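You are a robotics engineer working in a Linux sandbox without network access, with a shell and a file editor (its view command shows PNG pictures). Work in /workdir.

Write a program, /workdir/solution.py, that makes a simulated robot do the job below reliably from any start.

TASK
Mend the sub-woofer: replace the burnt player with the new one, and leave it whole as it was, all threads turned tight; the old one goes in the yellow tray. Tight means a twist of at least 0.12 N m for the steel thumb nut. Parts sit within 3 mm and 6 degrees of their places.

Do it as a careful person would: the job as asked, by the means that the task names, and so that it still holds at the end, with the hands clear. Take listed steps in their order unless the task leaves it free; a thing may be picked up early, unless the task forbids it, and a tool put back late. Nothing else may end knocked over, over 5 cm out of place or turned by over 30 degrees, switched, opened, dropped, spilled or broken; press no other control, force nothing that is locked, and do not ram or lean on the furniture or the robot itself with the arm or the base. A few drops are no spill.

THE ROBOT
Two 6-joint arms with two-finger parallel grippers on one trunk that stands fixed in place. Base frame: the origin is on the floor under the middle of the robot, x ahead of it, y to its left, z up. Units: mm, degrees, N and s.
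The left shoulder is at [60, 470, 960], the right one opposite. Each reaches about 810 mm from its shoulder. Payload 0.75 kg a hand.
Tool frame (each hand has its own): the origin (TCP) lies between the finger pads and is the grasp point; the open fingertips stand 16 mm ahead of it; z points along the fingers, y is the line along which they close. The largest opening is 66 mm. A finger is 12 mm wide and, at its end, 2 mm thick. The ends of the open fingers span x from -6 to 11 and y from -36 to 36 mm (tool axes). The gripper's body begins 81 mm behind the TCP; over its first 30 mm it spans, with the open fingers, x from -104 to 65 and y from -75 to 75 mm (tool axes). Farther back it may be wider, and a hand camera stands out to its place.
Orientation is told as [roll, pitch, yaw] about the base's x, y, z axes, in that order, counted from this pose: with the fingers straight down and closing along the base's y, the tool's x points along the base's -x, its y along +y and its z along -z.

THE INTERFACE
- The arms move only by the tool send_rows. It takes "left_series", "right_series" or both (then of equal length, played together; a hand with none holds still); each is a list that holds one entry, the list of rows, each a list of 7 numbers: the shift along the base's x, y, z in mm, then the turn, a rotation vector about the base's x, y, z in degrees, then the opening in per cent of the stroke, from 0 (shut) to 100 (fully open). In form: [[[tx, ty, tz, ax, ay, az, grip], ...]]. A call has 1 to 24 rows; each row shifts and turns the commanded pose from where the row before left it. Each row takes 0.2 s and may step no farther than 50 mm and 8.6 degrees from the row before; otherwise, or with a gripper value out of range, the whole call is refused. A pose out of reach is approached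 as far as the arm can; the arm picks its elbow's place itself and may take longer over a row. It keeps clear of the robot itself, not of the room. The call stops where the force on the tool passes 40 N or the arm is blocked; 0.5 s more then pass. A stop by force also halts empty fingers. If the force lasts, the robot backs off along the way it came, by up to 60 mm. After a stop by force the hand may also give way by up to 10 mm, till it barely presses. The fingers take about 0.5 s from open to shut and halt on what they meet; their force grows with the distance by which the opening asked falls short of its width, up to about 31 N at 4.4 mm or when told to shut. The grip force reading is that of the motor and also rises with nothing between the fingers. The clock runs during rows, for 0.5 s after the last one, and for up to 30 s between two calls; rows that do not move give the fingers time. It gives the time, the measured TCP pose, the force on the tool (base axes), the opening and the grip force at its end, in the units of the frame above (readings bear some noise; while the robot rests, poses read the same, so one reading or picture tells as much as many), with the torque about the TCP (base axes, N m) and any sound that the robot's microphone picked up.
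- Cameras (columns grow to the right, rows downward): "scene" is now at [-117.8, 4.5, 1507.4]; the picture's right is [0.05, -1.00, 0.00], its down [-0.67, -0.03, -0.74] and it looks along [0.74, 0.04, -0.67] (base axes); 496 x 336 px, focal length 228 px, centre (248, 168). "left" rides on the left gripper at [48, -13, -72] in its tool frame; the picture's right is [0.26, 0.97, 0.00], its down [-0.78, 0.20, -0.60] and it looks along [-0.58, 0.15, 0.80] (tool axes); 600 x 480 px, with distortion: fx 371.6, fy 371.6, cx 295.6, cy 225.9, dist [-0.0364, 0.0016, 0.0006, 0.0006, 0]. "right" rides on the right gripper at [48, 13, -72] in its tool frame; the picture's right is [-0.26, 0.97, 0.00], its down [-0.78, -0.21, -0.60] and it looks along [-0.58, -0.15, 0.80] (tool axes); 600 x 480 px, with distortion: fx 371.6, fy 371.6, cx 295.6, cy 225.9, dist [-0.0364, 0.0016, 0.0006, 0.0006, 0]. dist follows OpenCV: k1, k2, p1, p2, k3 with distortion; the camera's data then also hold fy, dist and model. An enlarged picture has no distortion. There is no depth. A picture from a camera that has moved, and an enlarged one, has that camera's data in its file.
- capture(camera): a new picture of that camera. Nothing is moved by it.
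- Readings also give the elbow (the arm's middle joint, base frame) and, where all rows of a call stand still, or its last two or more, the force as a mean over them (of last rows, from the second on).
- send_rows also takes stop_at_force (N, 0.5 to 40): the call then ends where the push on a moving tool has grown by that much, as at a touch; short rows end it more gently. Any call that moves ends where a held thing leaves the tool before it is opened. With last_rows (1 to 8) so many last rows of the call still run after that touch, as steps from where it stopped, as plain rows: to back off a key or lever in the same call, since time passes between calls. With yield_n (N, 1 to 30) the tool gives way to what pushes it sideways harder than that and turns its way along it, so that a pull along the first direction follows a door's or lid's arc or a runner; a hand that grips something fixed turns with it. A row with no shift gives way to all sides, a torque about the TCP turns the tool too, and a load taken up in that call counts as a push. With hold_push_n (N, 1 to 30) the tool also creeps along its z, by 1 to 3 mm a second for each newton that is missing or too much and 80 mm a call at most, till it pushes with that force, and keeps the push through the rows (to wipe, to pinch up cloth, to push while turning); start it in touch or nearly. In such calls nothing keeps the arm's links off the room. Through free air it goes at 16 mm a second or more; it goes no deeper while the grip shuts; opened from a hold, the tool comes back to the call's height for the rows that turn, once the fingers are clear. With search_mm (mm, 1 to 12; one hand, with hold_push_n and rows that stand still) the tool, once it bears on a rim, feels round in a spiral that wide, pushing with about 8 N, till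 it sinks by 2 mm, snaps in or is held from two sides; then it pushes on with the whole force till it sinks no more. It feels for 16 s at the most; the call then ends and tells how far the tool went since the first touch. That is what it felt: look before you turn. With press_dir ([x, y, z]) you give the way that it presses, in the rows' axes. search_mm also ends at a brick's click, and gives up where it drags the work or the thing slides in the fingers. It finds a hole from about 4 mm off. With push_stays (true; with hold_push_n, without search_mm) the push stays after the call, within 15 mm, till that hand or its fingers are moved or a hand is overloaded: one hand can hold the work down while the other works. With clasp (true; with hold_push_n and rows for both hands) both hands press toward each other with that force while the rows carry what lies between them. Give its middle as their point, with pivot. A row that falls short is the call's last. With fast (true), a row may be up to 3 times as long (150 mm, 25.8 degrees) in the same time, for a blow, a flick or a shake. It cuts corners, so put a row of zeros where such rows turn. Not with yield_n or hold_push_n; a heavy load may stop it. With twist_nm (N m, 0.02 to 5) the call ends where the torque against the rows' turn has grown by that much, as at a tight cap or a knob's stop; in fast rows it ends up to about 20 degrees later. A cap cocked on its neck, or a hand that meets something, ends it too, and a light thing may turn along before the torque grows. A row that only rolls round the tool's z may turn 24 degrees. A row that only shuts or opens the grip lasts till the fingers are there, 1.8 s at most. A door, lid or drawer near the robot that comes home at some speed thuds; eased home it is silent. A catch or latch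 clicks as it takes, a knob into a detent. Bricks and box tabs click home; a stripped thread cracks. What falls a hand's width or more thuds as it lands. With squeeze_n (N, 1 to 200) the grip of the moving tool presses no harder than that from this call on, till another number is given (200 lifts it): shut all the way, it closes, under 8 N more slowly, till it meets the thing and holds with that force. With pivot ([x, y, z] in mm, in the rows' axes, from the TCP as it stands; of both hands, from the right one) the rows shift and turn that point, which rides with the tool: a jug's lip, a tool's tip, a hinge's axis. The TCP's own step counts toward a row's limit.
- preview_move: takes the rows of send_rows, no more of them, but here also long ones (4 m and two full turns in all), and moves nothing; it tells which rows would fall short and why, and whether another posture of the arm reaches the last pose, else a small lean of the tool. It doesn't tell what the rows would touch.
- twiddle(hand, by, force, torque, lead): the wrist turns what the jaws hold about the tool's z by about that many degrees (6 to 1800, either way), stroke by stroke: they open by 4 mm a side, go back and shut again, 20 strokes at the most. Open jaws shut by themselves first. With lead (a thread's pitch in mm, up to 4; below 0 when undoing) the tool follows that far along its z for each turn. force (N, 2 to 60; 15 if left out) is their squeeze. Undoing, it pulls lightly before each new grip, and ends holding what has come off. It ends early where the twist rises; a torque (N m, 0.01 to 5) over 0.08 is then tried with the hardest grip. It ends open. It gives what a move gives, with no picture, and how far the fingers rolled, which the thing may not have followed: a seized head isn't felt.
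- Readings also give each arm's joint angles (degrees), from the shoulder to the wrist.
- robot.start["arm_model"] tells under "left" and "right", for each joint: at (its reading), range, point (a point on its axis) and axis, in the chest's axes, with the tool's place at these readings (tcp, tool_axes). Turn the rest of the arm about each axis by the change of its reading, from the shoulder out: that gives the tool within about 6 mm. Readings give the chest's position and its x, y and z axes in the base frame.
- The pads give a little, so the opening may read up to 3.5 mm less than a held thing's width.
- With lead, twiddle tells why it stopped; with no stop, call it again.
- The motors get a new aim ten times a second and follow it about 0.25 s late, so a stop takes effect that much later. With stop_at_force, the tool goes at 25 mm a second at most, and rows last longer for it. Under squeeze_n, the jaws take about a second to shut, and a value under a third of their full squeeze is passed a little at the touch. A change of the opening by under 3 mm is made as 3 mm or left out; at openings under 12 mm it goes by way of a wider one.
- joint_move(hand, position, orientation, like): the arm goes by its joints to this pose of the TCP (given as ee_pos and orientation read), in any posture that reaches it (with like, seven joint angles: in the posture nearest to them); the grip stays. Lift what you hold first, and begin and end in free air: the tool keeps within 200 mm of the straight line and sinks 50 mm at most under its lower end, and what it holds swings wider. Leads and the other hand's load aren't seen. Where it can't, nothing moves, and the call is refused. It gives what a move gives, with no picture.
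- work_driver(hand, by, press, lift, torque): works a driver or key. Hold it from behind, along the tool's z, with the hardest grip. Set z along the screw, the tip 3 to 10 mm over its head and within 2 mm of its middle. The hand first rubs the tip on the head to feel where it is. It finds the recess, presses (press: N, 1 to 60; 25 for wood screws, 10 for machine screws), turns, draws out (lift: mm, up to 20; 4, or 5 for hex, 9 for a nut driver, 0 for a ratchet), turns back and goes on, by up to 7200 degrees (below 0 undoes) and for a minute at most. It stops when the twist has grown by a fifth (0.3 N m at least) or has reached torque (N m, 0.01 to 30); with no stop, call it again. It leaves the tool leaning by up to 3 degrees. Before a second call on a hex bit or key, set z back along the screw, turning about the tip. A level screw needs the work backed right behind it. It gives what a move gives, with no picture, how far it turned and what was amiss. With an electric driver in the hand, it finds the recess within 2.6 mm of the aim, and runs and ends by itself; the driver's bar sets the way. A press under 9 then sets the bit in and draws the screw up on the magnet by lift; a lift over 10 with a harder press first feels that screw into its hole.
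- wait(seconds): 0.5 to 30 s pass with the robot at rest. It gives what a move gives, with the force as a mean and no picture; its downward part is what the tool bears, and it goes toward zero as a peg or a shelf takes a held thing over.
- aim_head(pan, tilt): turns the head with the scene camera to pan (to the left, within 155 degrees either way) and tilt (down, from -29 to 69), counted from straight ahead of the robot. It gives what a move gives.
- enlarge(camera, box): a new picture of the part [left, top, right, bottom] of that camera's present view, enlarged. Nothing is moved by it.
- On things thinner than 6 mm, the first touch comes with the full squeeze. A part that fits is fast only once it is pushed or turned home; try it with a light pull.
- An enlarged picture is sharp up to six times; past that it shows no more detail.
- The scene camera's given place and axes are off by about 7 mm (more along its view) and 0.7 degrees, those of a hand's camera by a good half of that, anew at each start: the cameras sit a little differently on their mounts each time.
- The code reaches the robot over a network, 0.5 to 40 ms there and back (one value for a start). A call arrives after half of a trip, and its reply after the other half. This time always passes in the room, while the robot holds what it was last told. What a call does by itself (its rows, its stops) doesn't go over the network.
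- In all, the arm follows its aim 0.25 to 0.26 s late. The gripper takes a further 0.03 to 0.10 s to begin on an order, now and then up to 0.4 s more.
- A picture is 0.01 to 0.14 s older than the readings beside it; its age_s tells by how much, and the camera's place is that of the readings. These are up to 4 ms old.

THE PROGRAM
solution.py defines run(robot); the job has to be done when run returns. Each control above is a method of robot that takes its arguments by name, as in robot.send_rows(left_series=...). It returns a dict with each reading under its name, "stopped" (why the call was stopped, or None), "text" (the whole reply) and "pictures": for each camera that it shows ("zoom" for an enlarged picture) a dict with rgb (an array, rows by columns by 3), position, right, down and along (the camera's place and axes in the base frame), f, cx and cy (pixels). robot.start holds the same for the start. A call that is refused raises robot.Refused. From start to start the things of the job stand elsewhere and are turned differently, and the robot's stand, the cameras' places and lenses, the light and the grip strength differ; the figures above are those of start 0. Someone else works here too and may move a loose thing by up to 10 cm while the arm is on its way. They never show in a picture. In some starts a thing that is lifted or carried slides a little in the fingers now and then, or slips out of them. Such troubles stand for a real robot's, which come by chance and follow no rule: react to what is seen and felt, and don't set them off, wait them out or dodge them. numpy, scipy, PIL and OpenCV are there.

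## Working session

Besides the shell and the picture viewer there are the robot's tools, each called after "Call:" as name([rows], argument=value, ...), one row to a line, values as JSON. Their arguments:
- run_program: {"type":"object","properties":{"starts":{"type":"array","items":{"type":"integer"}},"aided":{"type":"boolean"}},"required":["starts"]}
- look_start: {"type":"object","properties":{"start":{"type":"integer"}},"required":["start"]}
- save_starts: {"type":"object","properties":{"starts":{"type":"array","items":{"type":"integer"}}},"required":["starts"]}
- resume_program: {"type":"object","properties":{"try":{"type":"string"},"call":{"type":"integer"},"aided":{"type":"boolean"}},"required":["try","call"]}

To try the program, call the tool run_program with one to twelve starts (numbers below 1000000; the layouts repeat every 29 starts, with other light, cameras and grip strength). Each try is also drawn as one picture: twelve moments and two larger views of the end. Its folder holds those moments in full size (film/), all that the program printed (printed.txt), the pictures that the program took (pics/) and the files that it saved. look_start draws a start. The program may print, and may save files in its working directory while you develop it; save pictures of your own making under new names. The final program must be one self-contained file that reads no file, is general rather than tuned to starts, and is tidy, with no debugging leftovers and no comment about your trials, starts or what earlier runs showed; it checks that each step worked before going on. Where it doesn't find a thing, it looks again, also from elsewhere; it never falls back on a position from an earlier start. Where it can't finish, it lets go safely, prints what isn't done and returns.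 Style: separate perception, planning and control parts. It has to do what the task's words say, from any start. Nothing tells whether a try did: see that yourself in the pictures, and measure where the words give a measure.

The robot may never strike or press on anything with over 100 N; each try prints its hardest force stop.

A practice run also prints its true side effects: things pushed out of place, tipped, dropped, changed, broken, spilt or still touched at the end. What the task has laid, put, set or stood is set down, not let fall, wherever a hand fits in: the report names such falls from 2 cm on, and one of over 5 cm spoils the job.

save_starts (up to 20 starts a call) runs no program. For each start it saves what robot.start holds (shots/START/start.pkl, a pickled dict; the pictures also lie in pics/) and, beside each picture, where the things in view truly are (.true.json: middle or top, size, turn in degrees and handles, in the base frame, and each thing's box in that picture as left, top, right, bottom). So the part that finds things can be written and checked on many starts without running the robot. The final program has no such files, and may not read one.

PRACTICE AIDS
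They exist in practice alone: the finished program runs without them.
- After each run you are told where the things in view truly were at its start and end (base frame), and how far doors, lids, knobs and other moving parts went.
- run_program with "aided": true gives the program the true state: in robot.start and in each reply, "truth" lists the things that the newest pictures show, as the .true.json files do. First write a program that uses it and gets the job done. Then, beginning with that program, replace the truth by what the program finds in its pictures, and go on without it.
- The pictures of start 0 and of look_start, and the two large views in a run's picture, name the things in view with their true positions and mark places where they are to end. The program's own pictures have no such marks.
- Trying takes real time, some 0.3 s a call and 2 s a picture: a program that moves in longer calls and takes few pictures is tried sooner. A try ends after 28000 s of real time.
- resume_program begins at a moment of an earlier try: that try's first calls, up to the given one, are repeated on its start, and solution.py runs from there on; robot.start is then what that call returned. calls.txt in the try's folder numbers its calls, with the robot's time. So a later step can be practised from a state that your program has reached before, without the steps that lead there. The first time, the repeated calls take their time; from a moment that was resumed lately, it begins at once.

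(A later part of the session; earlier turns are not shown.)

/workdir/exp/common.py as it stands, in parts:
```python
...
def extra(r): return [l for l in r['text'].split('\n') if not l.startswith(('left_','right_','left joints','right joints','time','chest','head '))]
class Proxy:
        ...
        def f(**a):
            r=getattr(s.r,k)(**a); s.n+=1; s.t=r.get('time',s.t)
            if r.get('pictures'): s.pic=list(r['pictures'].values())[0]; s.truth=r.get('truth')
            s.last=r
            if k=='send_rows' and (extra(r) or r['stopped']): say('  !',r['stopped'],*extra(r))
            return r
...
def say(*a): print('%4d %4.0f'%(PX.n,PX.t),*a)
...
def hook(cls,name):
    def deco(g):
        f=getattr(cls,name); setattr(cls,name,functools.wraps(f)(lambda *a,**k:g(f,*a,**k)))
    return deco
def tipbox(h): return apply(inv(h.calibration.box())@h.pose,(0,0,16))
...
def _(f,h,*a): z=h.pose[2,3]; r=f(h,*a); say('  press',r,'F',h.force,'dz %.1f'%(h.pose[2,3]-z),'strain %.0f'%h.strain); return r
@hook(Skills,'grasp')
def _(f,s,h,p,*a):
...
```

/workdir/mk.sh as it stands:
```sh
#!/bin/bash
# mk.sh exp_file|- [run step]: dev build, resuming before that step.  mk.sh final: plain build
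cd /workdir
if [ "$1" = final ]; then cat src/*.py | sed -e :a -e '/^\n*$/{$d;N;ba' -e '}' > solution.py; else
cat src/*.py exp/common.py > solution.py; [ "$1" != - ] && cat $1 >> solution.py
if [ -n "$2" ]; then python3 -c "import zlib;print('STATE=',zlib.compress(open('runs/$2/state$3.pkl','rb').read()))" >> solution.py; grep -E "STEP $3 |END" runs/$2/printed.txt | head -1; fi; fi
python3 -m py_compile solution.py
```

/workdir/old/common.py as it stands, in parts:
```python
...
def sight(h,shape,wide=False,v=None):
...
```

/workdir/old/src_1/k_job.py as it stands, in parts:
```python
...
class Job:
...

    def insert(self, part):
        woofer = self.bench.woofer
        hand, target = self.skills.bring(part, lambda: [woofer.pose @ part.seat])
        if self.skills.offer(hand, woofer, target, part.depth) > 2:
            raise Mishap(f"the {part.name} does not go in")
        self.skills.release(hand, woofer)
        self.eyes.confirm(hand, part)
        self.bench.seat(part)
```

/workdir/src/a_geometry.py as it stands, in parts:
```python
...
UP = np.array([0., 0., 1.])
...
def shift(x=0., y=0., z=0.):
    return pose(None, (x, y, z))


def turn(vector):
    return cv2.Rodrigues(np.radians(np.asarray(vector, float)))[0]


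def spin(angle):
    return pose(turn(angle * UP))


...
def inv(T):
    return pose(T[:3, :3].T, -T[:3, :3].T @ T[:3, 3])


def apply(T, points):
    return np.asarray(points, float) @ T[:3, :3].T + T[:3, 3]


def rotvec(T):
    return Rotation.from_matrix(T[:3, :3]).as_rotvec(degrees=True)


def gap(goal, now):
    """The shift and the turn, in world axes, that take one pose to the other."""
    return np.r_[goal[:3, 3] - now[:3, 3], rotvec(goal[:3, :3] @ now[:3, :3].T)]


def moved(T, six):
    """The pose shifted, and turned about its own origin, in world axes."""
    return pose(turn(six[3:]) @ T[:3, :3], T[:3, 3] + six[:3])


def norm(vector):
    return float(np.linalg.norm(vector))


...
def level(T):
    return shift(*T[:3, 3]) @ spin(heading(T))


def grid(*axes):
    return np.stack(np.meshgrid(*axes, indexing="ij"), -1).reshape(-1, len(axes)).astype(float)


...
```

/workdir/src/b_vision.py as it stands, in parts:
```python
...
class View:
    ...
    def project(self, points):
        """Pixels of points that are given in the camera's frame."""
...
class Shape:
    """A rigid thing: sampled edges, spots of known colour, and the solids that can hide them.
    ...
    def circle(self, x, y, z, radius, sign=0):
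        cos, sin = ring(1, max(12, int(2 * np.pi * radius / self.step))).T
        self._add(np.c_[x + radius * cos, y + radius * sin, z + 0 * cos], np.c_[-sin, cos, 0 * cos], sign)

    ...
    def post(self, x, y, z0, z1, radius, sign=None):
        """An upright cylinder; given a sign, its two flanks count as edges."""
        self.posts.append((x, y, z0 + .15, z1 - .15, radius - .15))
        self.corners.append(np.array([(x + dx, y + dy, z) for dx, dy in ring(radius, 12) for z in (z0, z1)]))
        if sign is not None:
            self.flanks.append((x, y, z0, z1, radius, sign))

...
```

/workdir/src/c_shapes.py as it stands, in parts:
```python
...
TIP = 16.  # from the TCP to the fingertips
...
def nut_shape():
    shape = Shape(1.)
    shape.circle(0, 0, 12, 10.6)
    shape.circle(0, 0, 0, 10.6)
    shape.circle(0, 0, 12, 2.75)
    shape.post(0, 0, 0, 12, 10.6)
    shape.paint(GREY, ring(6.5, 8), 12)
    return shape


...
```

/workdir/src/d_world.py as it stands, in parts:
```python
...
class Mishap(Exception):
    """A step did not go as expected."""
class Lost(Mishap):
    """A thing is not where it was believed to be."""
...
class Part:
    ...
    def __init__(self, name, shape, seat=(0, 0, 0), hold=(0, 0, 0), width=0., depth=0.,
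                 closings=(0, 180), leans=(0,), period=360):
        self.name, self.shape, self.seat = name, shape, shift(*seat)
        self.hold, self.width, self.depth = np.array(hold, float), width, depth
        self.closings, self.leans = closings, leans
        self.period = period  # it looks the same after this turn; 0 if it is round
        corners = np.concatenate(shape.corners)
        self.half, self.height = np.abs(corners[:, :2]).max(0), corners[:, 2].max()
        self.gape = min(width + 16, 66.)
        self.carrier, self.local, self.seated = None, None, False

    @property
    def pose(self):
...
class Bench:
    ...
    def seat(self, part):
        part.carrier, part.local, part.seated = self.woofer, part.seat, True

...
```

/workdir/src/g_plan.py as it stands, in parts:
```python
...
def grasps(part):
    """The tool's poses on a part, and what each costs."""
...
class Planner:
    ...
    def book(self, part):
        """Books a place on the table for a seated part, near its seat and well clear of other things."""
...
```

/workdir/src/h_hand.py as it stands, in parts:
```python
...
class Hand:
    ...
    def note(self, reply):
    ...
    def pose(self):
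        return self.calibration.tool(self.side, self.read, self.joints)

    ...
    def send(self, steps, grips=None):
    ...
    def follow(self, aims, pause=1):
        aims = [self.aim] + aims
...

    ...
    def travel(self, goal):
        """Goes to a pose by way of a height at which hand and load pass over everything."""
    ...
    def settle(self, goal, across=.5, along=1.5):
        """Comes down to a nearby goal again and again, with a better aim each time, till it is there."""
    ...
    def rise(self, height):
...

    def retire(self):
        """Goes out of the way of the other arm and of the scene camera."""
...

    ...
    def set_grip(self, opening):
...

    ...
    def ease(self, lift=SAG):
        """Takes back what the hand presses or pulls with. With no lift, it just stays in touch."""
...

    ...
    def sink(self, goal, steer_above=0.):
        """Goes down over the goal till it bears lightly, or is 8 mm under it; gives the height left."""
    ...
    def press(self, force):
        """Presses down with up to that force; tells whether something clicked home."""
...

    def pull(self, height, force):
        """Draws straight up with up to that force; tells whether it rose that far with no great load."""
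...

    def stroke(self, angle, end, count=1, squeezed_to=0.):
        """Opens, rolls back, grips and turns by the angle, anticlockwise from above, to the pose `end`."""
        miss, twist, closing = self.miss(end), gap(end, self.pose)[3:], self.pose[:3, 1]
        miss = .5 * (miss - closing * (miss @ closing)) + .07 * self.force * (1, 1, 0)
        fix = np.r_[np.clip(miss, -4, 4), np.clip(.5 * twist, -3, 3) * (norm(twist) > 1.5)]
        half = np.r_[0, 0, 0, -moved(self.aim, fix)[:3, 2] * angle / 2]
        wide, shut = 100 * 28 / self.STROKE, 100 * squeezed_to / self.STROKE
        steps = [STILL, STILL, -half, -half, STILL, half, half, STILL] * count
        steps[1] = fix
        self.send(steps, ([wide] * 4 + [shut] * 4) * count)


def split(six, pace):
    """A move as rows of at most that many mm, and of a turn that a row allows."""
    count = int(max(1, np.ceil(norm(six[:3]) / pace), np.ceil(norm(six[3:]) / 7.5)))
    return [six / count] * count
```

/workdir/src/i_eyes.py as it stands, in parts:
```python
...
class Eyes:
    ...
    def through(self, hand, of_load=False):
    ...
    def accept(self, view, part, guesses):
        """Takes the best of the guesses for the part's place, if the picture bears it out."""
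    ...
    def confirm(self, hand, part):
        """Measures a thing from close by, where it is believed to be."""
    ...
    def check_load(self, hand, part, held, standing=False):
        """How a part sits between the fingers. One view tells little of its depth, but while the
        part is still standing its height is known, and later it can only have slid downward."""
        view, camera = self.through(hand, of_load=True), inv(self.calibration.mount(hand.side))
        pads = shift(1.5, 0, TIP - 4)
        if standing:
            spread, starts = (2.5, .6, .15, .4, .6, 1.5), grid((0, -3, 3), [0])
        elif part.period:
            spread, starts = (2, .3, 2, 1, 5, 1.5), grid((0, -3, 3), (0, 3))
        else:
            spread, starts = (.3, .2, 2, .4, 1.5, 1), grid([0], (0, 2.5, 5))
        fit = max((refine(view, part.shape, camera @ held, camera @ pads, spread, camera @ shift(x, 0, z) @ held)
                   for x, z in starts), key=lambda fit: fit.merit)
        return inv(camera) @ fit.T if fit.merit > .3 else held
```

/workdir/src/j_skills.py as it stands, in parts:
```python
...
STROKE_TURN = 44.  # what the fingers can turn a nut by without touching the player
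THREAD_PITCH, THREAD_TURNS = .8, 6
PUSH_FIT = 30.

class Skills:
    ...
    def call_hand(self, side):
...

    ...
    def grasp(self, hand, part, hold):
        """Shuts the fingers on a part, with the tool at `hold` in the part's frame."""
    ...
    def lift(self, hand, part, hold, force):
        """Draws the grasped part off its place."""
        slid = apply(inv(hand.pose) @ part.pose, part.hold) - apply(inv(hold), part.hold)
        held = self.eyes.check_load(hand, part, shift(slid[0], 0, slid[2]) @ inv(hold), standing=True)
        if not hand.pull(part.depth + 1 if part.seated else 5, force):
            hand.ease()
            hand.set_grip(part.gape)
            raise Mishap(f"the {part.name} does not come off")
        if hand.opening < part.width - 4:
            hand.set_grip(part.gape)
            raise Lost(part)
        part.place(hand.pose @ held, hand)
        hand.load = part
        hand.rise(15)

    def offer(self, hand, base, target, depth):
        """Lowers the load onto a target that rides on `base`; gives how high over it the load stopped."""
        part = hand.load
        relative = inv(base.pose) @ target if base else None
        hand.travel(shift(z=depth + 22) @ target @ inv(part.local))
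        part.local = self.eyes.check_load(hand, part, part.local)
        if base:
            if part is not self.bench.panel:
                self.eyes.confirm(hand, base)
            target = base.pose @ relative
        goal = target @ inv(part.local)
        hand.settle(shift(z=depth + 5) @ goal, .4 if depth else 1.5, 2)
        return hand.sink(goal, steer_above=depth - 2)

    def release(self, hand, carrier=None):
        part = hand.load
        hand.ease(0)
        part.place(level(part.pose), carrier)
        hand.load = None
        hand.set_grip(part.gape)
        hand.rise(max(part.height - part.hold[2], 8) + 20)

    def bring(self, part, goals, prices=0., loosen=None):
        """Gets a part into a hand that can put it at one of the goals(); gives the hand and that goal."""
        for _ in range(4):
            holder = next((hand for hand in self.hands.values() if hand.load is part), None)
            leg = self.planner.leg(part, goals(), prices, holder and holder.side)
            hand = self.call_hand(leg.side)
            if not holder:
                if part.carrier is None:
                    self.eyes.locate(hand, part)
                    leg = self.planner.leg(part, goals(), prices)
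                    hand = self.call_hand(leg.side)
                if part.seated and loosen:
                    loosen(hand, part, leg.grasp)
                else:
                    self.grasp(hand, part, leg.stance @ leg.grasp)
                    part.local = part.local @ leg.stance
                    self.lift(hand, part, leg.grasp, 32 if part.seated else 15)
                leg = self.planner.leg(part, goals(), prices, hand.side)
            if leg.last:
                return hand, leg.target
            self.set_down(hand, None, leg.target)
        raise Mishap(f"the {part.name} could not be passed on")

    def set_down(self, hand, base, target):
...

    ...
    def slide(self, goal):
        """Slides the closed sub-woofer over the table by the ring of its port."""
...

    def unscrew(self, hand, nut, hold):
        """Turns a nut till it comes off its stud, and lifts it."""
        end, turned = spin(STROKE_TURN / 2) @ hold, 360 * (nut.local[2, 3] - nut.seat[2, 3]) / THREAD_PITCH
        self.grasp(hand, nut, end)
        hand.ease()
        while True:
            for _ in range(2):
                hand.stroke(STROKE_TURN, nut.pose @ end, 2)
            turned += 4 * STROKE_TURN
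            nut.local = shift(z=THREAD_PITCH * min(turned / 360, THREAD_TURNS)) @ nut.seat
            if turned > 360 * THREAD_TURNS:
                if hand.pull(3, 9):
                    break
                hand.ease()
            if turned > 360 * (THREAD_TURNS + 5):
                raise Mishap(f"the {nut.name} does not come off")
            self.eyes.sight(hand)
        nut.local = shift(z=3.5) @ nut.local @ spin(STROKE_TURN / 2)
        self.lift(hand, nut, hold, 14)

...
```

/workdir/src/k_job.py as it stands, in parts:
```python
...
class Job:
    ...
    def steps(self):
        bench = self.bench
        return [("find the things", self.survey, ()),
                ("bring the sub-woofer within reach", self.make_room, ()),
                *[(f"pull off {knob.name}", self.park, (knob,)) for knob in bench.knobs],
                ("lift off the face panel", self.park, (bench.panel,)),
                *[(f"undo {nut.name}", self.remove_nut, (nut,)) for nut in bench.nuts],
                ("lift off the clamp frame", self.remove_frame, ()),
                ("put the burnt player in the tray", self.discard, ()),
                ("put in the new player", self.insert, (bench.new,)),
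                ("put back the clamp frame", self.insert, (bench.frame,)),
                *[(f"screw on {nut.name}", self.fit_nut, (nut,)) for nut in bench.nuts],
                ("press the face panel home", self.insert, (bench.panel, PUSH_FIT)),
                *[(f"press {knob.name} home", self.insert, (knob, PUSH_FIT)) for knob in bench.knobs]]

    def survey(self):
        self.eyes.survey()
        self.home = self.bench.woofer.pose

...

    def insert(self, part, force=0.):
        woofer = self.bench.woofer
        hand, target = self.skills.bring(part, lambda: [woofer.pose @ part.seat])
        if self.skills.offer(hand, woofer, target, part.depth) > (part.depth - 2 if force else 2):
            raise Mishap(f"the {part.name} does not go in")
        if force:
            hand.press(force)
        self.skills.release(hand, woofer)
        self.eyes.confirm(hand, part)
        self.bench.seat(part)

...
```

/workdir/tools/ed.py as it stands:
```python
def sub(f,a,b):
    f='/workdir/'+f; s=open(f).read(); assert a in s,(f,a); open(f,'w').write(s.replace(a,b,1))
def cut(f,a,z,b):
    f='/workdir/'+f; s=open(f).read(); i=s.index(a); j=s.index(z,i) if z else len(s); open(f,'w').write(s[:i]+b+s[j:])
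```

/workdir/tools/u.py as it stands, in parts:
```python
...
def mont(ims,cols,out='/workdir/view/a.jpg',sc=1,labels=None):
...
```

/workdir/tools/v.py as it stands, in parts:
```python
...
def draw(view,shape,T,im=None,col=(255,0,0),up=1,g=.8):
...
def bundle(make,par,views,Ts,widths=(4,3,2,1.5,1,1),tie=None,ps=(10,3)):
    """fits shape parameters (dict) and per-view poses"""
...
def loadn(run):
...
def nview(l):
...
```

Call:
resume_program(try="027_start0", call=580, aided=true)

```text
start 0: the program ran to its end; ended at 1427 s after 129 calls; force stops 0; side effects: sub cabinet was pushed out of place; sub nut is still touched; picture: runs/030_start0/film.png
truly, at the start (base frame, mm): new player middle [597.0, -63.0, 756.0], turned 128.0 degrees; sub-woofer face panel middle [495.0, 100.0, 870.0], turned -90.0 degrees; black control knob middle [419.0, 138.0, 890.0], turned -90.0 degrees; black control knob middle [455.0, 138.0, 890.0], turned -90.0 degrees; black control knob middle [491.0, 138.0, 890.0], turned -90.0 degrees; burnt player middle [465.0, 62.0, 866.0], turned -90.0 degrees; yellow tray top [383.0, -103.0, 744.0], turned 105.0 degrees; small sub-woofer middle [495.0, 100.0, 817.0], turned -90.0 degrees; yellow tray middle [383.0, -103.0, 751.0], turned 105.0 degrees
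truly, at the end (base frame, mm): new player middle [408.0, 126.0, 866.0], turned -90.0 degrees; clamp frame middle [407.0, 126.0, 862.0], turned -90.0 degrees; steel thumb nut middle [355.0, 126.0, 871.0], turned -92.0 degrees; steel thumb nut middle [461.0, 125.0, 870.0], turned 164.0 degrees; sub-woofer face panel middle [410.0, 323.0, 760.0], turned -89.0 degrees; burnt player middle [386.0, -111.0, 760.0], turned -149.0 degrees; yellow tray top [383.0, -103.0, 744.0], turned 105.0 degrees; small sub-woofer middle [438.0, 164.0, 817.0], turned -91.0 degrees; yellow tray middle [383.0, -103.0, 751.0], turned 105.0 degrees; sub-woofer leaflet middle [759.0, 217.0, 873.0], turned -98.0 degrees; rear right speaker middle [575.0, 475.0, 792.0], turned -90.0 degrees
-161.0, 871.0, 0)]
 667 1346   sight m0.55 n317 [ 0.2  0.2  0.  -0.1]
 667 1346 0.08/-0.3/31 [(-90.0, 861.0, 0), (155.0, 871.0, 0)]
 669 1349   sight m0.55 n313 [-0.1  0.1  0.  -0. ]
 669 1349 0.03/-0.4/31 [(-90.0, 861.0, 0), (112.0, 870.0, 0)]
 671 1353   sight m0.53 n317 [-0.2 -0.1  0.  -0. ]
 671 1353 0.05/-0.6/31 [(-90.0, 861.0, 0), (85.0, 870.0, 0)]
 673 1357   sight m0.53 n316 [ 0.1 -0.   0.1 -0.1]
 673 1357 0.02/-0.6/32 [(-90.0, 861.0, 0), (41.0, 870.0, 0)]
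 675 1361   sight m0.54 n312 [-0.2  0.2  0.1 -0. ]
 675 1361 0.00/-0.3/32 [(-90.0, 861.0, 0), (-3.0, 870.0, 0)]
 677 1365   sight m0.54 n316 [-0.1  0.2  0.  -0.1]
 677 1365 0.08/-0.4/31 [(-90.0, 861.0, 0), (-47.0, 870.0, 0)]
 679 1369   sight m0.55 n315 [-0.   0.1  0.   0.2]
 679 1369 0.02/-0.2/31 [(-90.0, 861.0, 0), (-91.0, 870.0, 0)]
 681 1373   sight m0.54 n316 [ 0.1  0.   0.  -0.1]
 681 1373 0.02/-0.4/31 [(-90.0, 862.0, 0), (-135.0, 870.0, 0)]
 683 1376   sight m0.55 n302 [-0.1  0.2  0.  -0. ]
 683 1376 0.22/-1.7/31 [(-90.0, 862.0, 0), (-176.0, 870.0, 0)]
 685 1380   sight m0.53 n318 [0.3 0.1 0.  0. ]
 685 1380 0.13/-0.9/31 [(-90.0, 862.0, 0), (170.0, 870.0, 0)]
 687 1384   sight m0.54 n312 [ 0.   0.1  0.  -0.1]
 687 1384 0.15/-0.9/31 [(-90.0, 862.0, 0), (170.0, 870.0, 0)]
 689 1388   sight m0.53 n316 [-0.2  0.5  0.   0. ]
 689 1388 0.09/-1.0/31 [(-90.0, 862.0, 0), (169.0, 870.0, 0)]
 691 1392   sight m0.53 n317 [ 0.1 -0.1  0.  -0. ]
 691 1392 0.12/-0.7/31 [(-90.0, 862.0, 0), (168.0, 870.0, 0)]
 693 1396   sight m0.53 n313 [-0.   0.1  0.  -0. ]
 693 1396 0.15/-0.9/31 [(-90.0, 862.0, 0), (168.0, 870.0, 0)]
 695 1400   sight m0.52 n318 [-0.2 -0.2  0.   0.1]
 695 1400 0.08/-0.9/31 [(-90.0, 862.0, 0), (167.0, 870.0, 0)]
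 697 1404   sight m0.54 n315 [ 0.   0.6  0.  -0. ]
 697 1404 0.13/-1.1/31 [(-90.0, 862.0, 0), (167.0, 870.0, 0)]
 699 1408   sight m0.52 n317 [ 0.1 -0.3  0.  -0. ]
 699 1408 0.14/-0.8/31 [(-90.0, 862.0, 0), (166.0, 870.0, 0)]
 701 1411   sight m0.52 n314 [-0.1  0.2  0.  -0. ]
 701 1411 0.08/-1.0/31 [(-90.0, 862.0, 0), (167.0, 870.0, 0)]
 703 1415   sight m0.53 n316 [ 0.3 -0.   0.   0. ]
 703 1415 0.12/-1.1/31 [(-90.0, 862.0, 0), (166.0, 870.0, 0)]
 705 1419   sight m0.52 n319 [-0.1 -0.1  0.   0. ]
 705 1419 0.11/-0.8/31 [(-90.0, 862.0, 0), (166.0, 870.0, 0)]
 707 1423   sight m0.54 n317 [-0.1  0.4  0.  -0.1]
 707 1423 0.15/-1.1/31 [(-90.0, 862.0, 0), (165.0, 870.0, 0)]
 709 1427   sight m0.52 n318 [ 0.1  0.2  0.  -0. ]
 709 1427 0.15/-1.1/32 [(-90.0, 862.0, 0), (164.0, 870.0, 0)]
```

```bash
cd /workdir; grep -v sight runs/030_start0/printed.txt | head -16; cat > exp/s.py <<'E'
STOP=13
def ends(h,nut): return spin(-22)@min(grasps(nut)[0], key=lambda hold: norm(gap(nut.pose @ hold, h.pose)))
def after(job):
    h=job.hands['left']; nut=job.bench.nuts[1]; end=ends(h,nut)
    for k in range(9): h.stroke(-44,nut.pose@end)
    def yaw():
        job.eyes.through(h); return [t['yaw'] for t in PX.truth if 'nut' in t['name']]
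    say(yaw(),[t for t in PX.truth if 'centre' not in t][:3])
    for tw,st in ((.13,4),(.13,4),(.13,4),(.16,4),(.2,4),(.25,4),(.3,4),(.2,2),(.25,2),(.25,11),(.3,11),(.4,11)):
        aim=h.aim; half=np.r_[0,0,0,h.aim[:3,2]]
        h.set_grip(28); h.send([-22*half]*2); h.set_grip(0); j=h.joints[5]
        r=PX.r.send_rows(left_series=[[list(st*half)+[0.]]*(44//st)],twist_nm=tw); h.note(r); PX.n+=1
        say(tw,st,r['stopped'],extra(r),'%.1f'%(j-h.joints[5]),h.torque[2],yaw(),tipbox(h),h.force)
        h.aim=moved(h.aim,half*(j-h.joints[5] if r['stopped'] else 44))
        h.set_grip(28); h.follow([aim])
E
./mk.sh exp/s.py 030_start0 14; grep "STEP 14" runs/030_start0/printed.txt
```

```text
 580    0 END
 597 1149     true steel thumb nut [356.0, 127.0, 871.0] -91.0 0 [865.0, 877.0]
 600 1157   see thumb nut 2 0.65 [ 0.3  0.2 -0.8 -0. ]
 604 1163   load m0.55 n96 [-1.7  0.8  0.1 -0.  -0.1  0. ] w 19.8
 611 1170   pull (5, 15) True Fmin -4.7 w 19.8
 615 1178   load m0.48 n95 [-0.8  0.2  1.  -0.1 -1.5  0. ] w 19.8
 620 1188   settle 4 [-0.3  0.2 -0.1] [-0.3  1.  -0. ] slack 53
 625 1193   sink left -1.4 xy [-0.7 -0. ] F [-0.3  1.5  7.2]
 659 1332 STEP 14 
 661 1334 0.00/-0.3/31 [(-90.0, 861.0, 0), (-79.0, 871.0, 0)]
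 663 1338 0.05/-0.2/31 [(-90.0, 861.0, 0), (-118.0, 871.0, 0)]
 665 1342 0.00/-0.7/32 [(-90.0, 861.0, 0), (-161.0, 871.0, 0)]
 667 1346 0.08/-0.3/31 [(-90.0, 861.0, 0), (155.0, 871.0, 0)]
 669 1349 0.03/-0.4/31 [(-90.0, 861.0, 0), (112.0, 870.0, 0)]
 671 1353 0.05/-0.6/31 [(-90.0, 861.0, 0), (85.0, 870.0, 0)]
 673 1357 0.02/-0.6/32 [(-90.0, 861.0, 0), (41.0, 870.0, 0)]
 580    0 END
 659 1332 STEP 14 
```

Call:
resume_program(try="030_start0", call=659, aided=true)

```text
start 0: the program ran to its end; ended at 1444 s after 94 calls; force stops 0; side effects: sub cabinet was pushed out of place; picture: runs/031_start0/film.png
truly, at the start (base frame, mm): new player middle [597.0, -63.0, 756.0], turned 128.0 degrees; sub-woofer face panel middle [495.0, 100.0, 870.0], turned -90.0 degrees; black control knob middle [419.0, 138.0, 890.0], turned -90.0 degrees; black control knob middle [455.0, 138.0, 890.0], turned -90.0 degrees; black control knob middle [491.0, 138.0, 890.0], turned -90.0 degrees; burnt player middle [465.0, 62.0, 866.0], turned -90.0 degrees; yellow tray top [383.0, -103.0, 744.0], turned 105.0 degrees; small sub-woofer middle [495.0, 100.0, 817.0], turned -90.0 degrees; yellow tray middle [383.0, -103.0, 751.0], turned 105.0 degrees
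truly, at the end (base frame, mm): new player middle [407.0, 127.0, 866.0], turned -90.0 degrees; clamp frame middle [407.0, 127.0, 862.0], turned -90.0 degrees; steel thumb nut middle [354.0, 127.0, 871.0], turned -93.0 degrees; steel thumb nut middle [460.0, 126.0, 870.0], turned 163.0 degrees; sub-woofer face panel middle [410.0, 323.0, 760.0], turned -89.0 degrees; burnt player middle [386.0, -111.0, 760.0], turned -149.0 degrees; yellow tray top [383.0, -103.0, 744.0], turned 105.0 degrees; small sub-woofer middle [438.0, 165.0, 817.0], turned -91.0 degrees; yellow tray middle [383.0, -103.0, 751.0], turned 105.0 degrees; sub-woofer leaflet middle [759.0, 217.0, 873.0], turned -98.0 degrees; rear right speaker middle [575.0, 475.0, 792.0], turned -90.0 degrees
w 3 (left hand): the torque grew by the amount asked; the commanded pose is now the measured one ['stopped in row 3 (left hand): the torque grew by the amount asked; the commanded pose is now the measured one'] 6.0 -0.16 [-164.0] [ 24.7 -38.6 129.8] [-0.4  0.4 -0.4]
 695 1384 0.16 4 stopped in row 3 (left hand): the torque grew by the amount asked; the commanded pose is now the measured one ['stopped in row 3 (left hand): the torque grew by the amount asked; the commanded pose is now the measured one'] 5.5 -0.12 [-170.0] [ 24.3 -38.7 130.4] [-0.6  1.1 -0.3]
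 702 1390 0.2 4 stopped in row 3 (left hand): the torque grew by the amount asked; the commanded pose is now the measured one ['stopped in row 3 (left hand): the torque grew by the amount asked; the commanded pose is now the measured one'] 4.7 -0.2 [-175.0] [ 24.  -38.8 130.5] [-0.7  0.5 -0.3]
 709 1397 0.25 4 stopped in row 4 (left hand): the torque grew by the amount asked; the commanded pose is now the measured one ['stopped in row 4 (left hand): the torque grew by the amount asked; the commanded pose is now the measured one'] 11.6 -0.09 [-178.0] [ 22.4 -39.2 130. ] [-2.2  2.4 -0.6]
 716 1404 0.3 4 None [] 42.4 0.2 [171.0] [ 18.8 -37.7 129.9] [-0.7 -0.4  5.5]
 723 1413 0.2 2 stopped in row 4 (left hand): the torque grew by the amount asked; the commanded pose is now the measured one ['stopped in row 4 (left hand): the torque grew by the amount asked; the commanded pose is now the measured one'] 1.5 -0.16 [167.0] [ 23.2 -38.7 130. ] [ 4.2 -3.9  1.4]
 730 1420 0.25 2 stopped in row 4 (left hand): the torque grew by the amount asked; the commanded pose is now the measured one ['stopped in row 4 (left hand): the torque grew by the amount asked; the commanded pose is now the measured one'] 2.7 -0.15 [166.0] [ 23.3 -38.9 129.4] [-0.6 -0.1  0.2]
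 737 1427 0.25 11 stopped in row 3 (left hand): the torque grew by the amount asked; the commanded pose is now the measured one ['stopped in row 3 (left hand): the torque grew by the amount asked; the commanded pose is now the measured one'] 5.7 -0.17 [166.0] [ 23.3 -38.5 129.1] [-0.7  1.1  0.1]
 744 1434 0.3 11 stopped in row 4 (left hand): the torque grew by the amount asked; the commanded pose is now the measured one ['stopped in row 4 (left hand): the torque grew by the amount asked; the commanded pose is now the measured one'] 34.9 -0.11 [165.0] [ 20.6 -38.4 129. ] [-1.7  2.   0.3]
 751 1441 0.4 11 None [] 41.4 0.32 [163.0] [ 20.4 -38.1 129. ] [-4.5  3.5  1.1]
```

```bash
cd /workdir; sed 's/\[.stopped[^]]*\]//; s/(left hand).*measured one//' runs/031_start0/printed.txt | cut -c1-200 | head -5; tail -12 runs/031_start0/rows.txt | cut -c1-200
```

```text
 659    0 END
 669 1357 [-72.0] [{'name': 'yellow tray', 'top': [383.0, -103.0, 744.0], 'size': [114.0, 79.0], 'yaw': 105.0}]
 674 1360 0.13 4 None [] 43.2 0.04 [-116.0] [ 23.6 -39.1 129.7] [ 0.7  0.1 -0.3]
 681 1368 0.13 4 None [] 43.0 0.15 [-158.0] [ 23.5 -39.2 129.4] [ 3.3 -2.3  0.8]
 688 1376 0.13 4 stopped in row 3   6.0 -0.16 [-164.0] [ 24.7 -38.6 129.8] [-0.4  0.4 -0.4]
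738 1428.9 l 1 [0. 0. 0. 0. 0. 0.] tip [ 23.  -38.6 129.1] F [-1.1  0.6 -0. ] Tz -0.04 w 27.8 lag [ 4.   0.   8.1 -0.7 -0.5 -6.7]
739 1430.9 l 7 [  0.    0.    0.   -0.3   0.6 -38.3] tip [ 23.4 -38.  129. ] F [ 4.4 -2.8  0.5] Tz 0.03 w 27.8 lag [ 3.6 -0.5  8.2 -0.9 -0.5 -7. ]
740 1431.6 l 1 [0. 0. 0. 0. 0. 0.] tip [ 23.3 -38.  129. ] F [ 3.8 -4.   1. ] Tz -0.02 w 27.8 lag [ 3.7 -0.5  8.2 -0.9 -0.5 -7. ]
741 1432.6 l 2 [ 0.   0.   0.   0.3 -0.7 44. ] tip [ 23.4 -38.5 128.9] F [-2.1  0.6  0.2] Tz 0.02 w 27.8 lag [ 3.6  0.   8.3 -0.8 -0.5 -6.3]
742 1433.5 l 1 [0. 0. 0. 0. 0. 0.] tip [ 23.3 -38.3 128.9] F [ 2.5 -1.6  1.3] Tz -0.05 w 19.5 lag [ 3.7 -0.2  8.3 -0.7 -0.5 -6.5]
745 1436.8 l 1 [0. 0. 0. 0. 0. 0.] tip [ 22.4 -39.2 128.8] F [ 0.5 -0.1  0.3] Tz 0.01 w 28.5 lag [ 4.6  0.6  8.4 -0.8 -0.5 -7.1]
746 1438.0 l 3 [ 0.   0.   0.  -0.1  0.1 -9.1] tip [ 22.5 -39.3 128.7] F [ 5.3 -4.7  2.3] Tz 0.02 w 28.5 lag [ 4.5  0.7  8.5 -0.7 -0.6 -7.5]
747 1438.7 l 1 [0. 0. 0. 0. 0. 0.] tip [ 22.4 -39.2 128.6] F [ 4.8 -3.8  0.8] Tz 0.01 w 28.5 lag [ 4.6  0.6  8.6 -0.7 -0.6 -7.5]
748 1439.6 l 2 [ 0.   0.   0.   0.3 -0.7 44. ] tip [ 23.1 -37.7 128.4] F [-0.3  0.7 -0.2] Tz -0.02 w 28.2 lag [ 3.9 -0.9  8.8 -0.8 -0.7 -7.1]
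749 1440.6 l 1 [0. 0. 0. 0. 0. 0.] tip [ 23.3 -37.9 128.4] F [ 0.   0.5 -0. ] Tz -0.02 w 19.5 lag [ 3.7 -0.6  8.8 -0.7 -0.6 -7.2]
752 1443.3 l 1 [0. 0. 0. 0. 0. 0.] tip [ 21.4 -39.  128.9] F [-1.4  0.8  0.7] Tz 0.08 w 27.5 lag [ 5.6  0.5  8.2 -1.  -0.5 -7.3]
753 1444.3 l 2 [ 0.  0.  0. -0. -0.  0.] tip [ 21.5 -39.  128.9] F [-0.4  0.1  0.2] Tz 0.01 w 27.5 lag [ 5.5  0.5  8.2 -1.  -0.5 -7.3]
```

```bash
cd /workdir; python3 - <<'E'
exec(open('tools/ed.py').read())
cut('src/h_hand.py','    def stroke(','def split','''    def stroke(self, angle, end, count=1):
        """Opens, rolls back, grips and turns by the angle, anticlockwise from above, to the pose `end`.
        Gives the twist against the turn. Along the closing line the aim follows the force, not the eye."""
        miss, twist, closing = self.miss(end), gap(end, self.pose)[3:], self.pose[:3, 1]
        miss = .5 * (miss - closing * (miss @ closing)) + .07 * self.force * (1, 1, 0)
        fix = np.r_[np.clip(miss, -4, 4), np.clip(.5 * twist, -3, 3) * (norm(twist) > 1.5)]
        roll = np.r_[0, 0, 0, -moved(self.aim, fix)[:3, 2] * angle]
        steps = [share * roll for share in (0, 0, -.5, -.5, 0, .46, .46, .08)] * count
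        steps[1] = fix
        self.send(steps, ([100 * 28 / self.STROKE] * 4 + [0.] * 4) * count)
        return -np.sign(angle) * self.torque[2]


''')
sub('src/j_skills.py','THREAD_PITCH, THREAD_TURNS = .8, 6\nPUSH_FIT = 30.','''THREAD_PITCH, THREAD_TURNS = .8, 6.5
WRIST_FRICTION, TIGHT, WELL_TIGHT = .04, .12, .19  # twists, in N m
PUSH_FIT = 30.''')
cut('src/j_skills.py','    def offer(','    def release(','''    def offer(self, hand, base, target, depth=0., aside=(0, 0)):
        """Lowers the load onto a target that rides on `base`; gives how high over it the load stopped."""
        part = hand.load
        relative = inv(base.pose) @ target if base else None
        hand.travel(shift(z=depth + 22) @ target @ inv(part.local))
        part.local = self.eyes.check_load(hand, part, part.local)
        if base:
            if part is not self.bench.panel:
                self.eyes.confirm(hand, base)
            target = base.pose @ relative
        goal = target @ inv(part.local) @ shift(*aside)
        hand.settle(shift(z=depth + 5) @ goal, .4 if depth else 1.5, 2)
        return hand.sink(goal, steer_above=depth - 2)

    def mate(self, part, places, depth, play):
        """Lowers a part onto its mates till it is within `play` of one of its places; gives the hand."""
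        woofer = self.bench.woofer
        hand, target = self.bring(part, lambda: woofer.pose @ np.array(places))
        place = inv(woofer.pose) @ target
        for aside in ((0, 0), (0, 0), (1.5, 0), (-1.5, 0), (0, 1.2), (0, -1.2), (3, 0), (-3, 0)):
            if self.offer(hand, woofer, woofer.pose @ place, depth, aside) < play:
                return hand
            hand.rise(depth + 5)
        self.set_down(hand, None, self.planner.book(part))
        raise Mishap(f"the {part.name} does not go into its place")

    def push_home(self, hand, part, spot):
        """Presses on a spot of a part with the shut fingertips; tells whether it clicked."""
        tools = part.pose @ grasps(part)[0]
        goal = pose(tools[np.abs(hand.arm.roll(tools)).argmin(), :3, :3], apply(part.pose, spot)) @ shift(-2, 0, -TIP)
        hand.grip = 0.
        hand.travel(shift(z=20) @ goal)
        hand.settle(shift(z=6) @ goal, 1.5, 2)
        hand.sink(goal)
        clicked = hand.press(PUSH_FIT)
        hand.rise(25)
        return clicked

''')
cut('src/j_skills.py','    def unscrew(',None,'''    def spin_nut(self, hand, nut, hold, turns):
        """Turns a nut on its stud, below zero downward; stops early where it gets tight."""
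        angle = np.sign(turns) * STROKE_TURN
        for count in range(round(180 * turns / angle)):
            twist = hand.stroke(angle, nut.pose @ spin(angle / 2) @ hold, 2)
            height = nut.local[2, 3] - nut.seat[2, 3] + THREAD_PITCH * angle / 180
            nut.local = shift(z=np.clip(height, 0, THREAD_PITCH * THREAD_TURNS)) @ nut.seat
            if hand.opening < nut.width - 4:
                raise Lost(nut)
            if count % 3 == 2:
                self.eyes.sight(hand)
            if angle < 0 and twist > WRIST_FRICTION + .09:
                return True
        return False

    def unscrew(self, hand, nut, hold):
        """Turns a nut till it comes off its stud, and lifts it."""
        self.grasp(hand, nut, spin(STROKE_TURN / 2) @ hold)
        hand.ease()
        self.spin_nut(hand, nut, hold, max(THREAD_TURNS - (nut.local[2, 3] - nut.seat[2, 3]) / THREAD_PITCH, .25))
        for _ in range(10):
            if hand.pull(3, 9):
                nut.local = shift(z=3.5) @ nut.local @ spin(STROKE_TURN / 2)
                return self.lift(hand, nut, hold, 14)
            hand.ease()
            self.spin_nut(hand, nut, hold, .5)
        raise Mishap(f"the {nut.name} does not come off")

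    def start_nut(self, nut):
        """Sets a nut on its stud and turns it till the thread holds; gives the hand and its grasp."""
        raised = shift(z=THREAD_PITCH * THREAD_TURNS) @ nut.seat
        places = [raised @ spin(angle - STROKE_TURN / 2) for angle in (0, 180)]
        hand = self.mate(nut, places, nut.depth - THREAD_PITCH * THREAD_TURNS, 2.5)
        hand.load = None
        self.bench.seat(nut)
        hold = min(grasps(nut)[0], key=lambda hold: norm(gap(nut.pose @ hold, hand.pose)))
        for _ in range(3):
            nut.local = raised
            hand.ease()
            self.spin_nut(hand, nut, hold, -2)
            if not hand.pull(3, 8):
                hand.ease()
                return hand, hold
            hand.sink(raised @ hold)
        raise Mishap(f"the {nut.name} does not catch its thread")

    def tighten(self, hand, nut, hold):
        """Turns a nut down, at last in short strokes, till it takes well over the twist asked for."""
        for _ in range(6):
            if not self.spin_nut(hand, nut, hold, -1):
                continue
            twists = []
            while len(twists) < 8:
                twists.append(hand.stroke(-12, nut.pose @ spin(-STROKE_TURN / 2) @ hold) - WRIST_FRICTION)
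                if len(twists) > 2 and not TIGHT / 2 < np.mean(twists[-3:]) < WELL_TIGHT:
                    break
            if np.mean(twists[-3:]) > TIGHT:
                return
        raise Mishap(f"the {nut.name} does not get tight")


''')
cut('src/j_skills.py','    def release(','    def bring(','''    def let_go(self, hand, part):
        hand.set_grip(part.gape)
        hand.rise(max(part.height - part.hold[2], 8) + 20)

    def release(self, hand, carrier=None):
        part = hand.load
        hand.ease(0)
        part.place(level(part.pose), carrier)
        hand.load = None
        self.let_go(hand, part)

''')
cut('src/k_job.py','''                *[(f"screw on {nut.name}"''','    def survey','''                (f"screw on {first.name}", self.screw_on, (first, False)),
                (f"screw on and tighten {second.name}", self.screw_on, (second, True)),
                (f"tighten {first.name}", self.screw_on, (first, True)),
                ("press the face panel home", self.push_on, (bench.panel, (12, 0, 32))),
                *[(f"press {knob.name} home", self.push_on, (knob, knob.height * UP)) for knob in bench.knobs],
                ("slide the sub-woofer back", self.slide_back, ())]

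''')
sub('src/k_job.py','''        bench = self.bench
        return [(''','''        bench = self.bench
        first, second = bench.nuts
        return [(''')
cut('src/k_job.py','    def insert(',None,'''    def insert(self, part):
        places = [part.seat @ spin(angle) for angle in range(0, 360, part.period)]
        hand = self.skills.mate(part, places, part.depth, 2)
        self.skills.release(hand, self.bench.woofer)
        self.check_seat(hand, part)

    def push_on(self, part, spot):
        hand = self.skills.mate(part, [part.seat], part.depth, part.depth - 2)
        clicked = hand.press(PUSH_FIT)
        self.skills.release(hand, self.bench.woofer)
        if not clicked:
            self.skills.push_home(hand, part, spot)
        self.check_seat(hand, part)

    def check_seat(self, hand, part):
        self.bench.seat(part)
        view = self.eyes.sight(hand)
        self.eyes.accept(view, part, [part.pose])
        self.bench.seat(part)

    def screw_on(self, nut, tight):
        skills = self.skills
        if nut.seated:
            leg = self.planner.leg(nut, [nut.pose])
            hand, hold = skills.call_hand(leg.side), leg.grasp
            skills.grasp(hand, nut, spin(-STROKE_TURN / 2) @ hold)
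            hand.ease()
        else:
            hand, hold = skills.start_nut(nut)
        while nut.local[2, 3] > nut.seat[2, 3]:
            skills.spin_nut(hand, nut, hold, min((nut.seat[2, 3] - nut.local[2, 3]) / THREAD_PITCH, -.25))
        if tight:
            skills.tighten(hand, nut, hold)
        skills.let_go(hand, nut)

    def slide_back(self):
        if norm(gap(self.home, self.bench.woofer.pose)) > 12:
            self.skills.slide(self.home)
        for hand in self.hands.values():
            hand.retire()


''')
sub('exp/common.py',"@hook(Skills,'grasp')","""@hook(Hand,'stroke')
def _(f,h,a,*b):
    r=f(h,a,*b)
    if a<0 and (r>.12 or a>-20): say('  twist',a,r,'lag %.1f'%(gap(h.aim,h.read)-h.free_lag)[5])
    return r
@hook(Skills,'grasp')""")
E
./mk.sh - 026_start0 12
```

```text
 522  962 STEP 12 screw on thumb nut 1
```

Call:
resume_program(try="026_start0", call=522, aided=true)

```text
start 0: the program ran to its end; ended at 1019 s after 36 calls; force stops 0; side effects: sub cabinet was pushed out of place; sub cabinet is still touched; picture: runs/032_start0/film.png
truly, at the start (base frame, mm): new player middle [597.0, -63.0, 756.0], turned 128.0 degrees; sub-woofer face panel middle [495.0, 100.0, 870.0], turned -90.0 degrees; black control knob middle [419.0, 138.0, 890.0], turned -90.0 degrees; black control knob middle [455.0, 138.0, 890.0], turned -90.0 degrees; black control knob middle [491.0, 138.0, 890.0], turned -90.0 degrees; burnt player middle [465.0, 62.0, 866.0], turned -90.0 degrees; yellow tray top [383.0, -103.0, 744.0], turned 105.0 degrees; small sub-woofer middle [495.0, 100.0, 817.0], turned -90.0 degrees; yellow tray middle [383.0, -103.0, 751.0], turned 105.0 degrees
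truly, at the end (base frame, mm): new player middle [416.0, 123.0, 866.0], turned -87.0 degrees; clamp frame middle [415.0, 123.0, 861.0], turned -87.0 degrees; steel thumb nut middle [253.0, 108.0, 746.0], turned -66.0 degrees; sub-woofer face panel middle [410.0, 323.0, 760.0], turned -89.0 degrees; black control knob middle [298.0, -27.0, 747.0], turned -119.0 degrees; burnt player middle [386.0, -111.0, 760.0], turned -149.0 degrees; yellow tray top [383.0, -103.0, 744.0], turned 105.0 degrees; small sub-woofer middle [444.0, 163.0, 817.0], turned -87.0 degrees; yellow tray middle [383.0, -103.0, 751.0], turned 105.0 degrees; sub-woofer leaflet middle [759.0, 217.0, 873.0], turned -98.0 degrees; rear right speaker middle [575.0, 475.0, 792.0], turned -90.0 degrees
 522    0 STEP 12 screw on thumb nut 1
 525  969   see thumb nut 1 0.63 [ 0.8 -0.2 -0.8 -0. ]
 529  976   load m0.54 n95 [-1.6  0.8  0.1  0.3 -0.   0. ] w 19.8
 535  981   pull (5, 15) True Fmin -3.9 w 19.8
 539  989   load m0.61 n95 [-1.1  0.1  1.3  0.1 -2.6  0.1] w 19.8
 544  998   settle 4 [-0.  -0.4  0.1] [ 0.1  0.1 -0.1] slack 111
 546 1000   sink left 3.6 xy [0.1 0.1] F [ 0.5 -0.9  6.6]
 549 1003   load m0.61 n95 [-1.   0.3  1.3 -0.6 -2.  -0.3] w 19.8
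 556 1013   sink left 2.3 xy [0.1 0.3] F [ 1.8 -0.7  9.8]
 558 1019   ! None heard: thud
                 ~~~~~~~~~~~~~~~~^^^^^
  File "solution.py", line 1709, in start_nut
    self.spin_nut(hand, nut, hold, -2)
    ~~~~~~~~~~~~~^^^^^^^^^^^^^^^^^^^^^
  File "solution.py", line 1678, in spin_nut
    raise Lost(nut)
<run_path>.Lost: the thumb nut 1 is not where it was expected
```

```bash
cd /workdir; python3 - <<'E'
exec(open('/workdir/tools/v.py').read())
np.set_printoptions(precision=2,suppress=True)
def make(r,rb,z0,h):
    s=Shape(1.); s.circle(0,0,12,r*0+10.5); n=len(s.points); s.points[:n,:2]*=r/10.5
    s.circle(0,0,z0,10.5); s.points[n:,:2]*=r/10.5; n=len(s.points); s.circle(0,0,h,2.75); s.points[n:,:2]*=rb/2.75; s.post(0,0,z0,12,r-.2); return s
for run,n in (('027_start0',529),('030_start0',604),('032_start0',529)):
    l=[l for l in loadn(run) if l['n']==n][0]; v=nview(l); T=l['fits'][-1][1]
    print((inv(l['box'])@v.pose@T)[:3,3], rotvec(inv(l['box'])@v.pose@T))
    bundle(make,dict(r=10.5,rb=2.75,z0=1,h=12),[v],[T],ps=(.1,.1))
ims=[]
M=loadn('025_start0')
for l in [l for l in M if l['tag'] in('2:load','3:load')][:3]+[l for l in loadn('032_start0') if 'load' in l['tag']]:
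    v=nview(l); sh,T=l['fits'][-1]; c=v.project(T[:3,3]).astype(int)
    ims.append(draw(v,sh,T,up=2,g=.55)[2*(c[1]-55):2*(c[1]+85),2*(c[0]-85):2*(c[0]+85)])
mont(ims,3)
E
```

```text
[-72.79   0.31 109.25] [ -0.44   0.83 -89.41]
r=10.59(0.05) rb=2.75(5.00) z0=2.87(0.29) h=12.00(5.00) [0.68]
[  6.46   0.58 109.84] [ -0.35   0.65 -90.35]
r=10.57(0.05) rb=2.77(0.07) z0=3.16(0.28) h=11.89(0.19) [0.71]
[-72.5    0.54 109.37] [ -0.5    0.85 -89.52]
r=10.58(0.05) rb=2.77(0.08) z0=2.96(0.29) h=11.88(0.21) [0.7]
```

View /workdir/view/a.jpg

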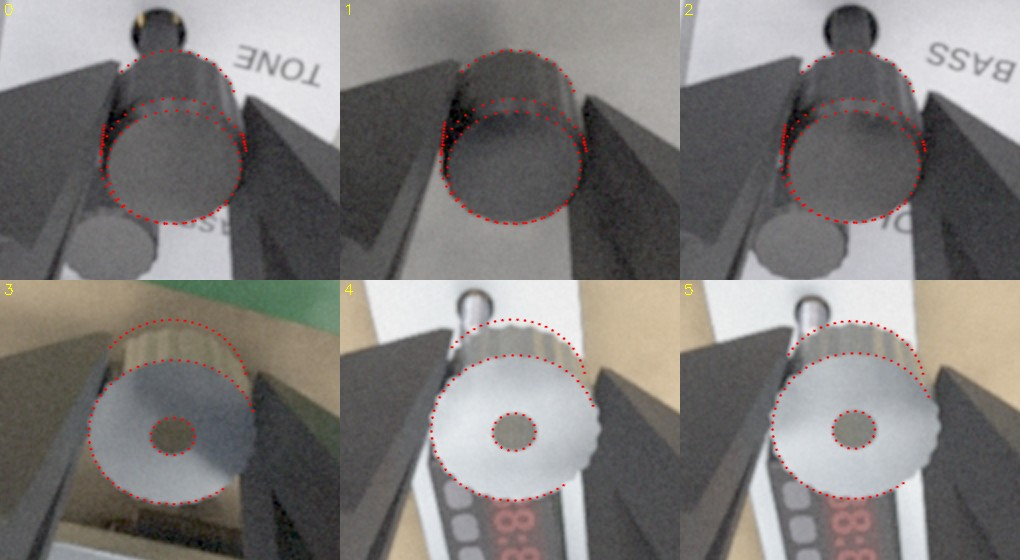

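```bash
cd /workdir; python3 - <<'E'
exec(open('tools/ed.py').read())
sub('src/c_shapes.py','shape.circle(0, 0, 0, 10.6)','shape.circle(0, 0, 3, 10.6)')
sub('src/i_eyes.py','(.3, .2, 2, .4, 1.5, 1), grid([0], (0, 2.5, 5))','(.3, .2, 1, .2, .4, 1), grid([0], (0, 2.5, 5))')
sub('src/j_skills.py','''        held = self.eyes.check_load(''','''        part.gripped = self.eyes.check_load(''')
sub('src/j_skills.py','part.place(hand.pose @ held, hand)','part.place(hand.pose @ part.gripped, hand)')
sub('src/j_skills.py','self.eyes.check_load(hand, part, part.local)','self.eyes.check_load(hand, part, part.gripped)')
sub('src/d_world.py','''        self.carrier, self.local, self.seated = None, None, False
''','''        self.carrier, self.local, self.seated = None, None, False
        self.gripped = None  # its pose in the tool when the fingers last shut on it
''')
E
./mk.sh - 026_start0 12
```

```text
 522  962 STEP 12 screw on thumb nut 1
```

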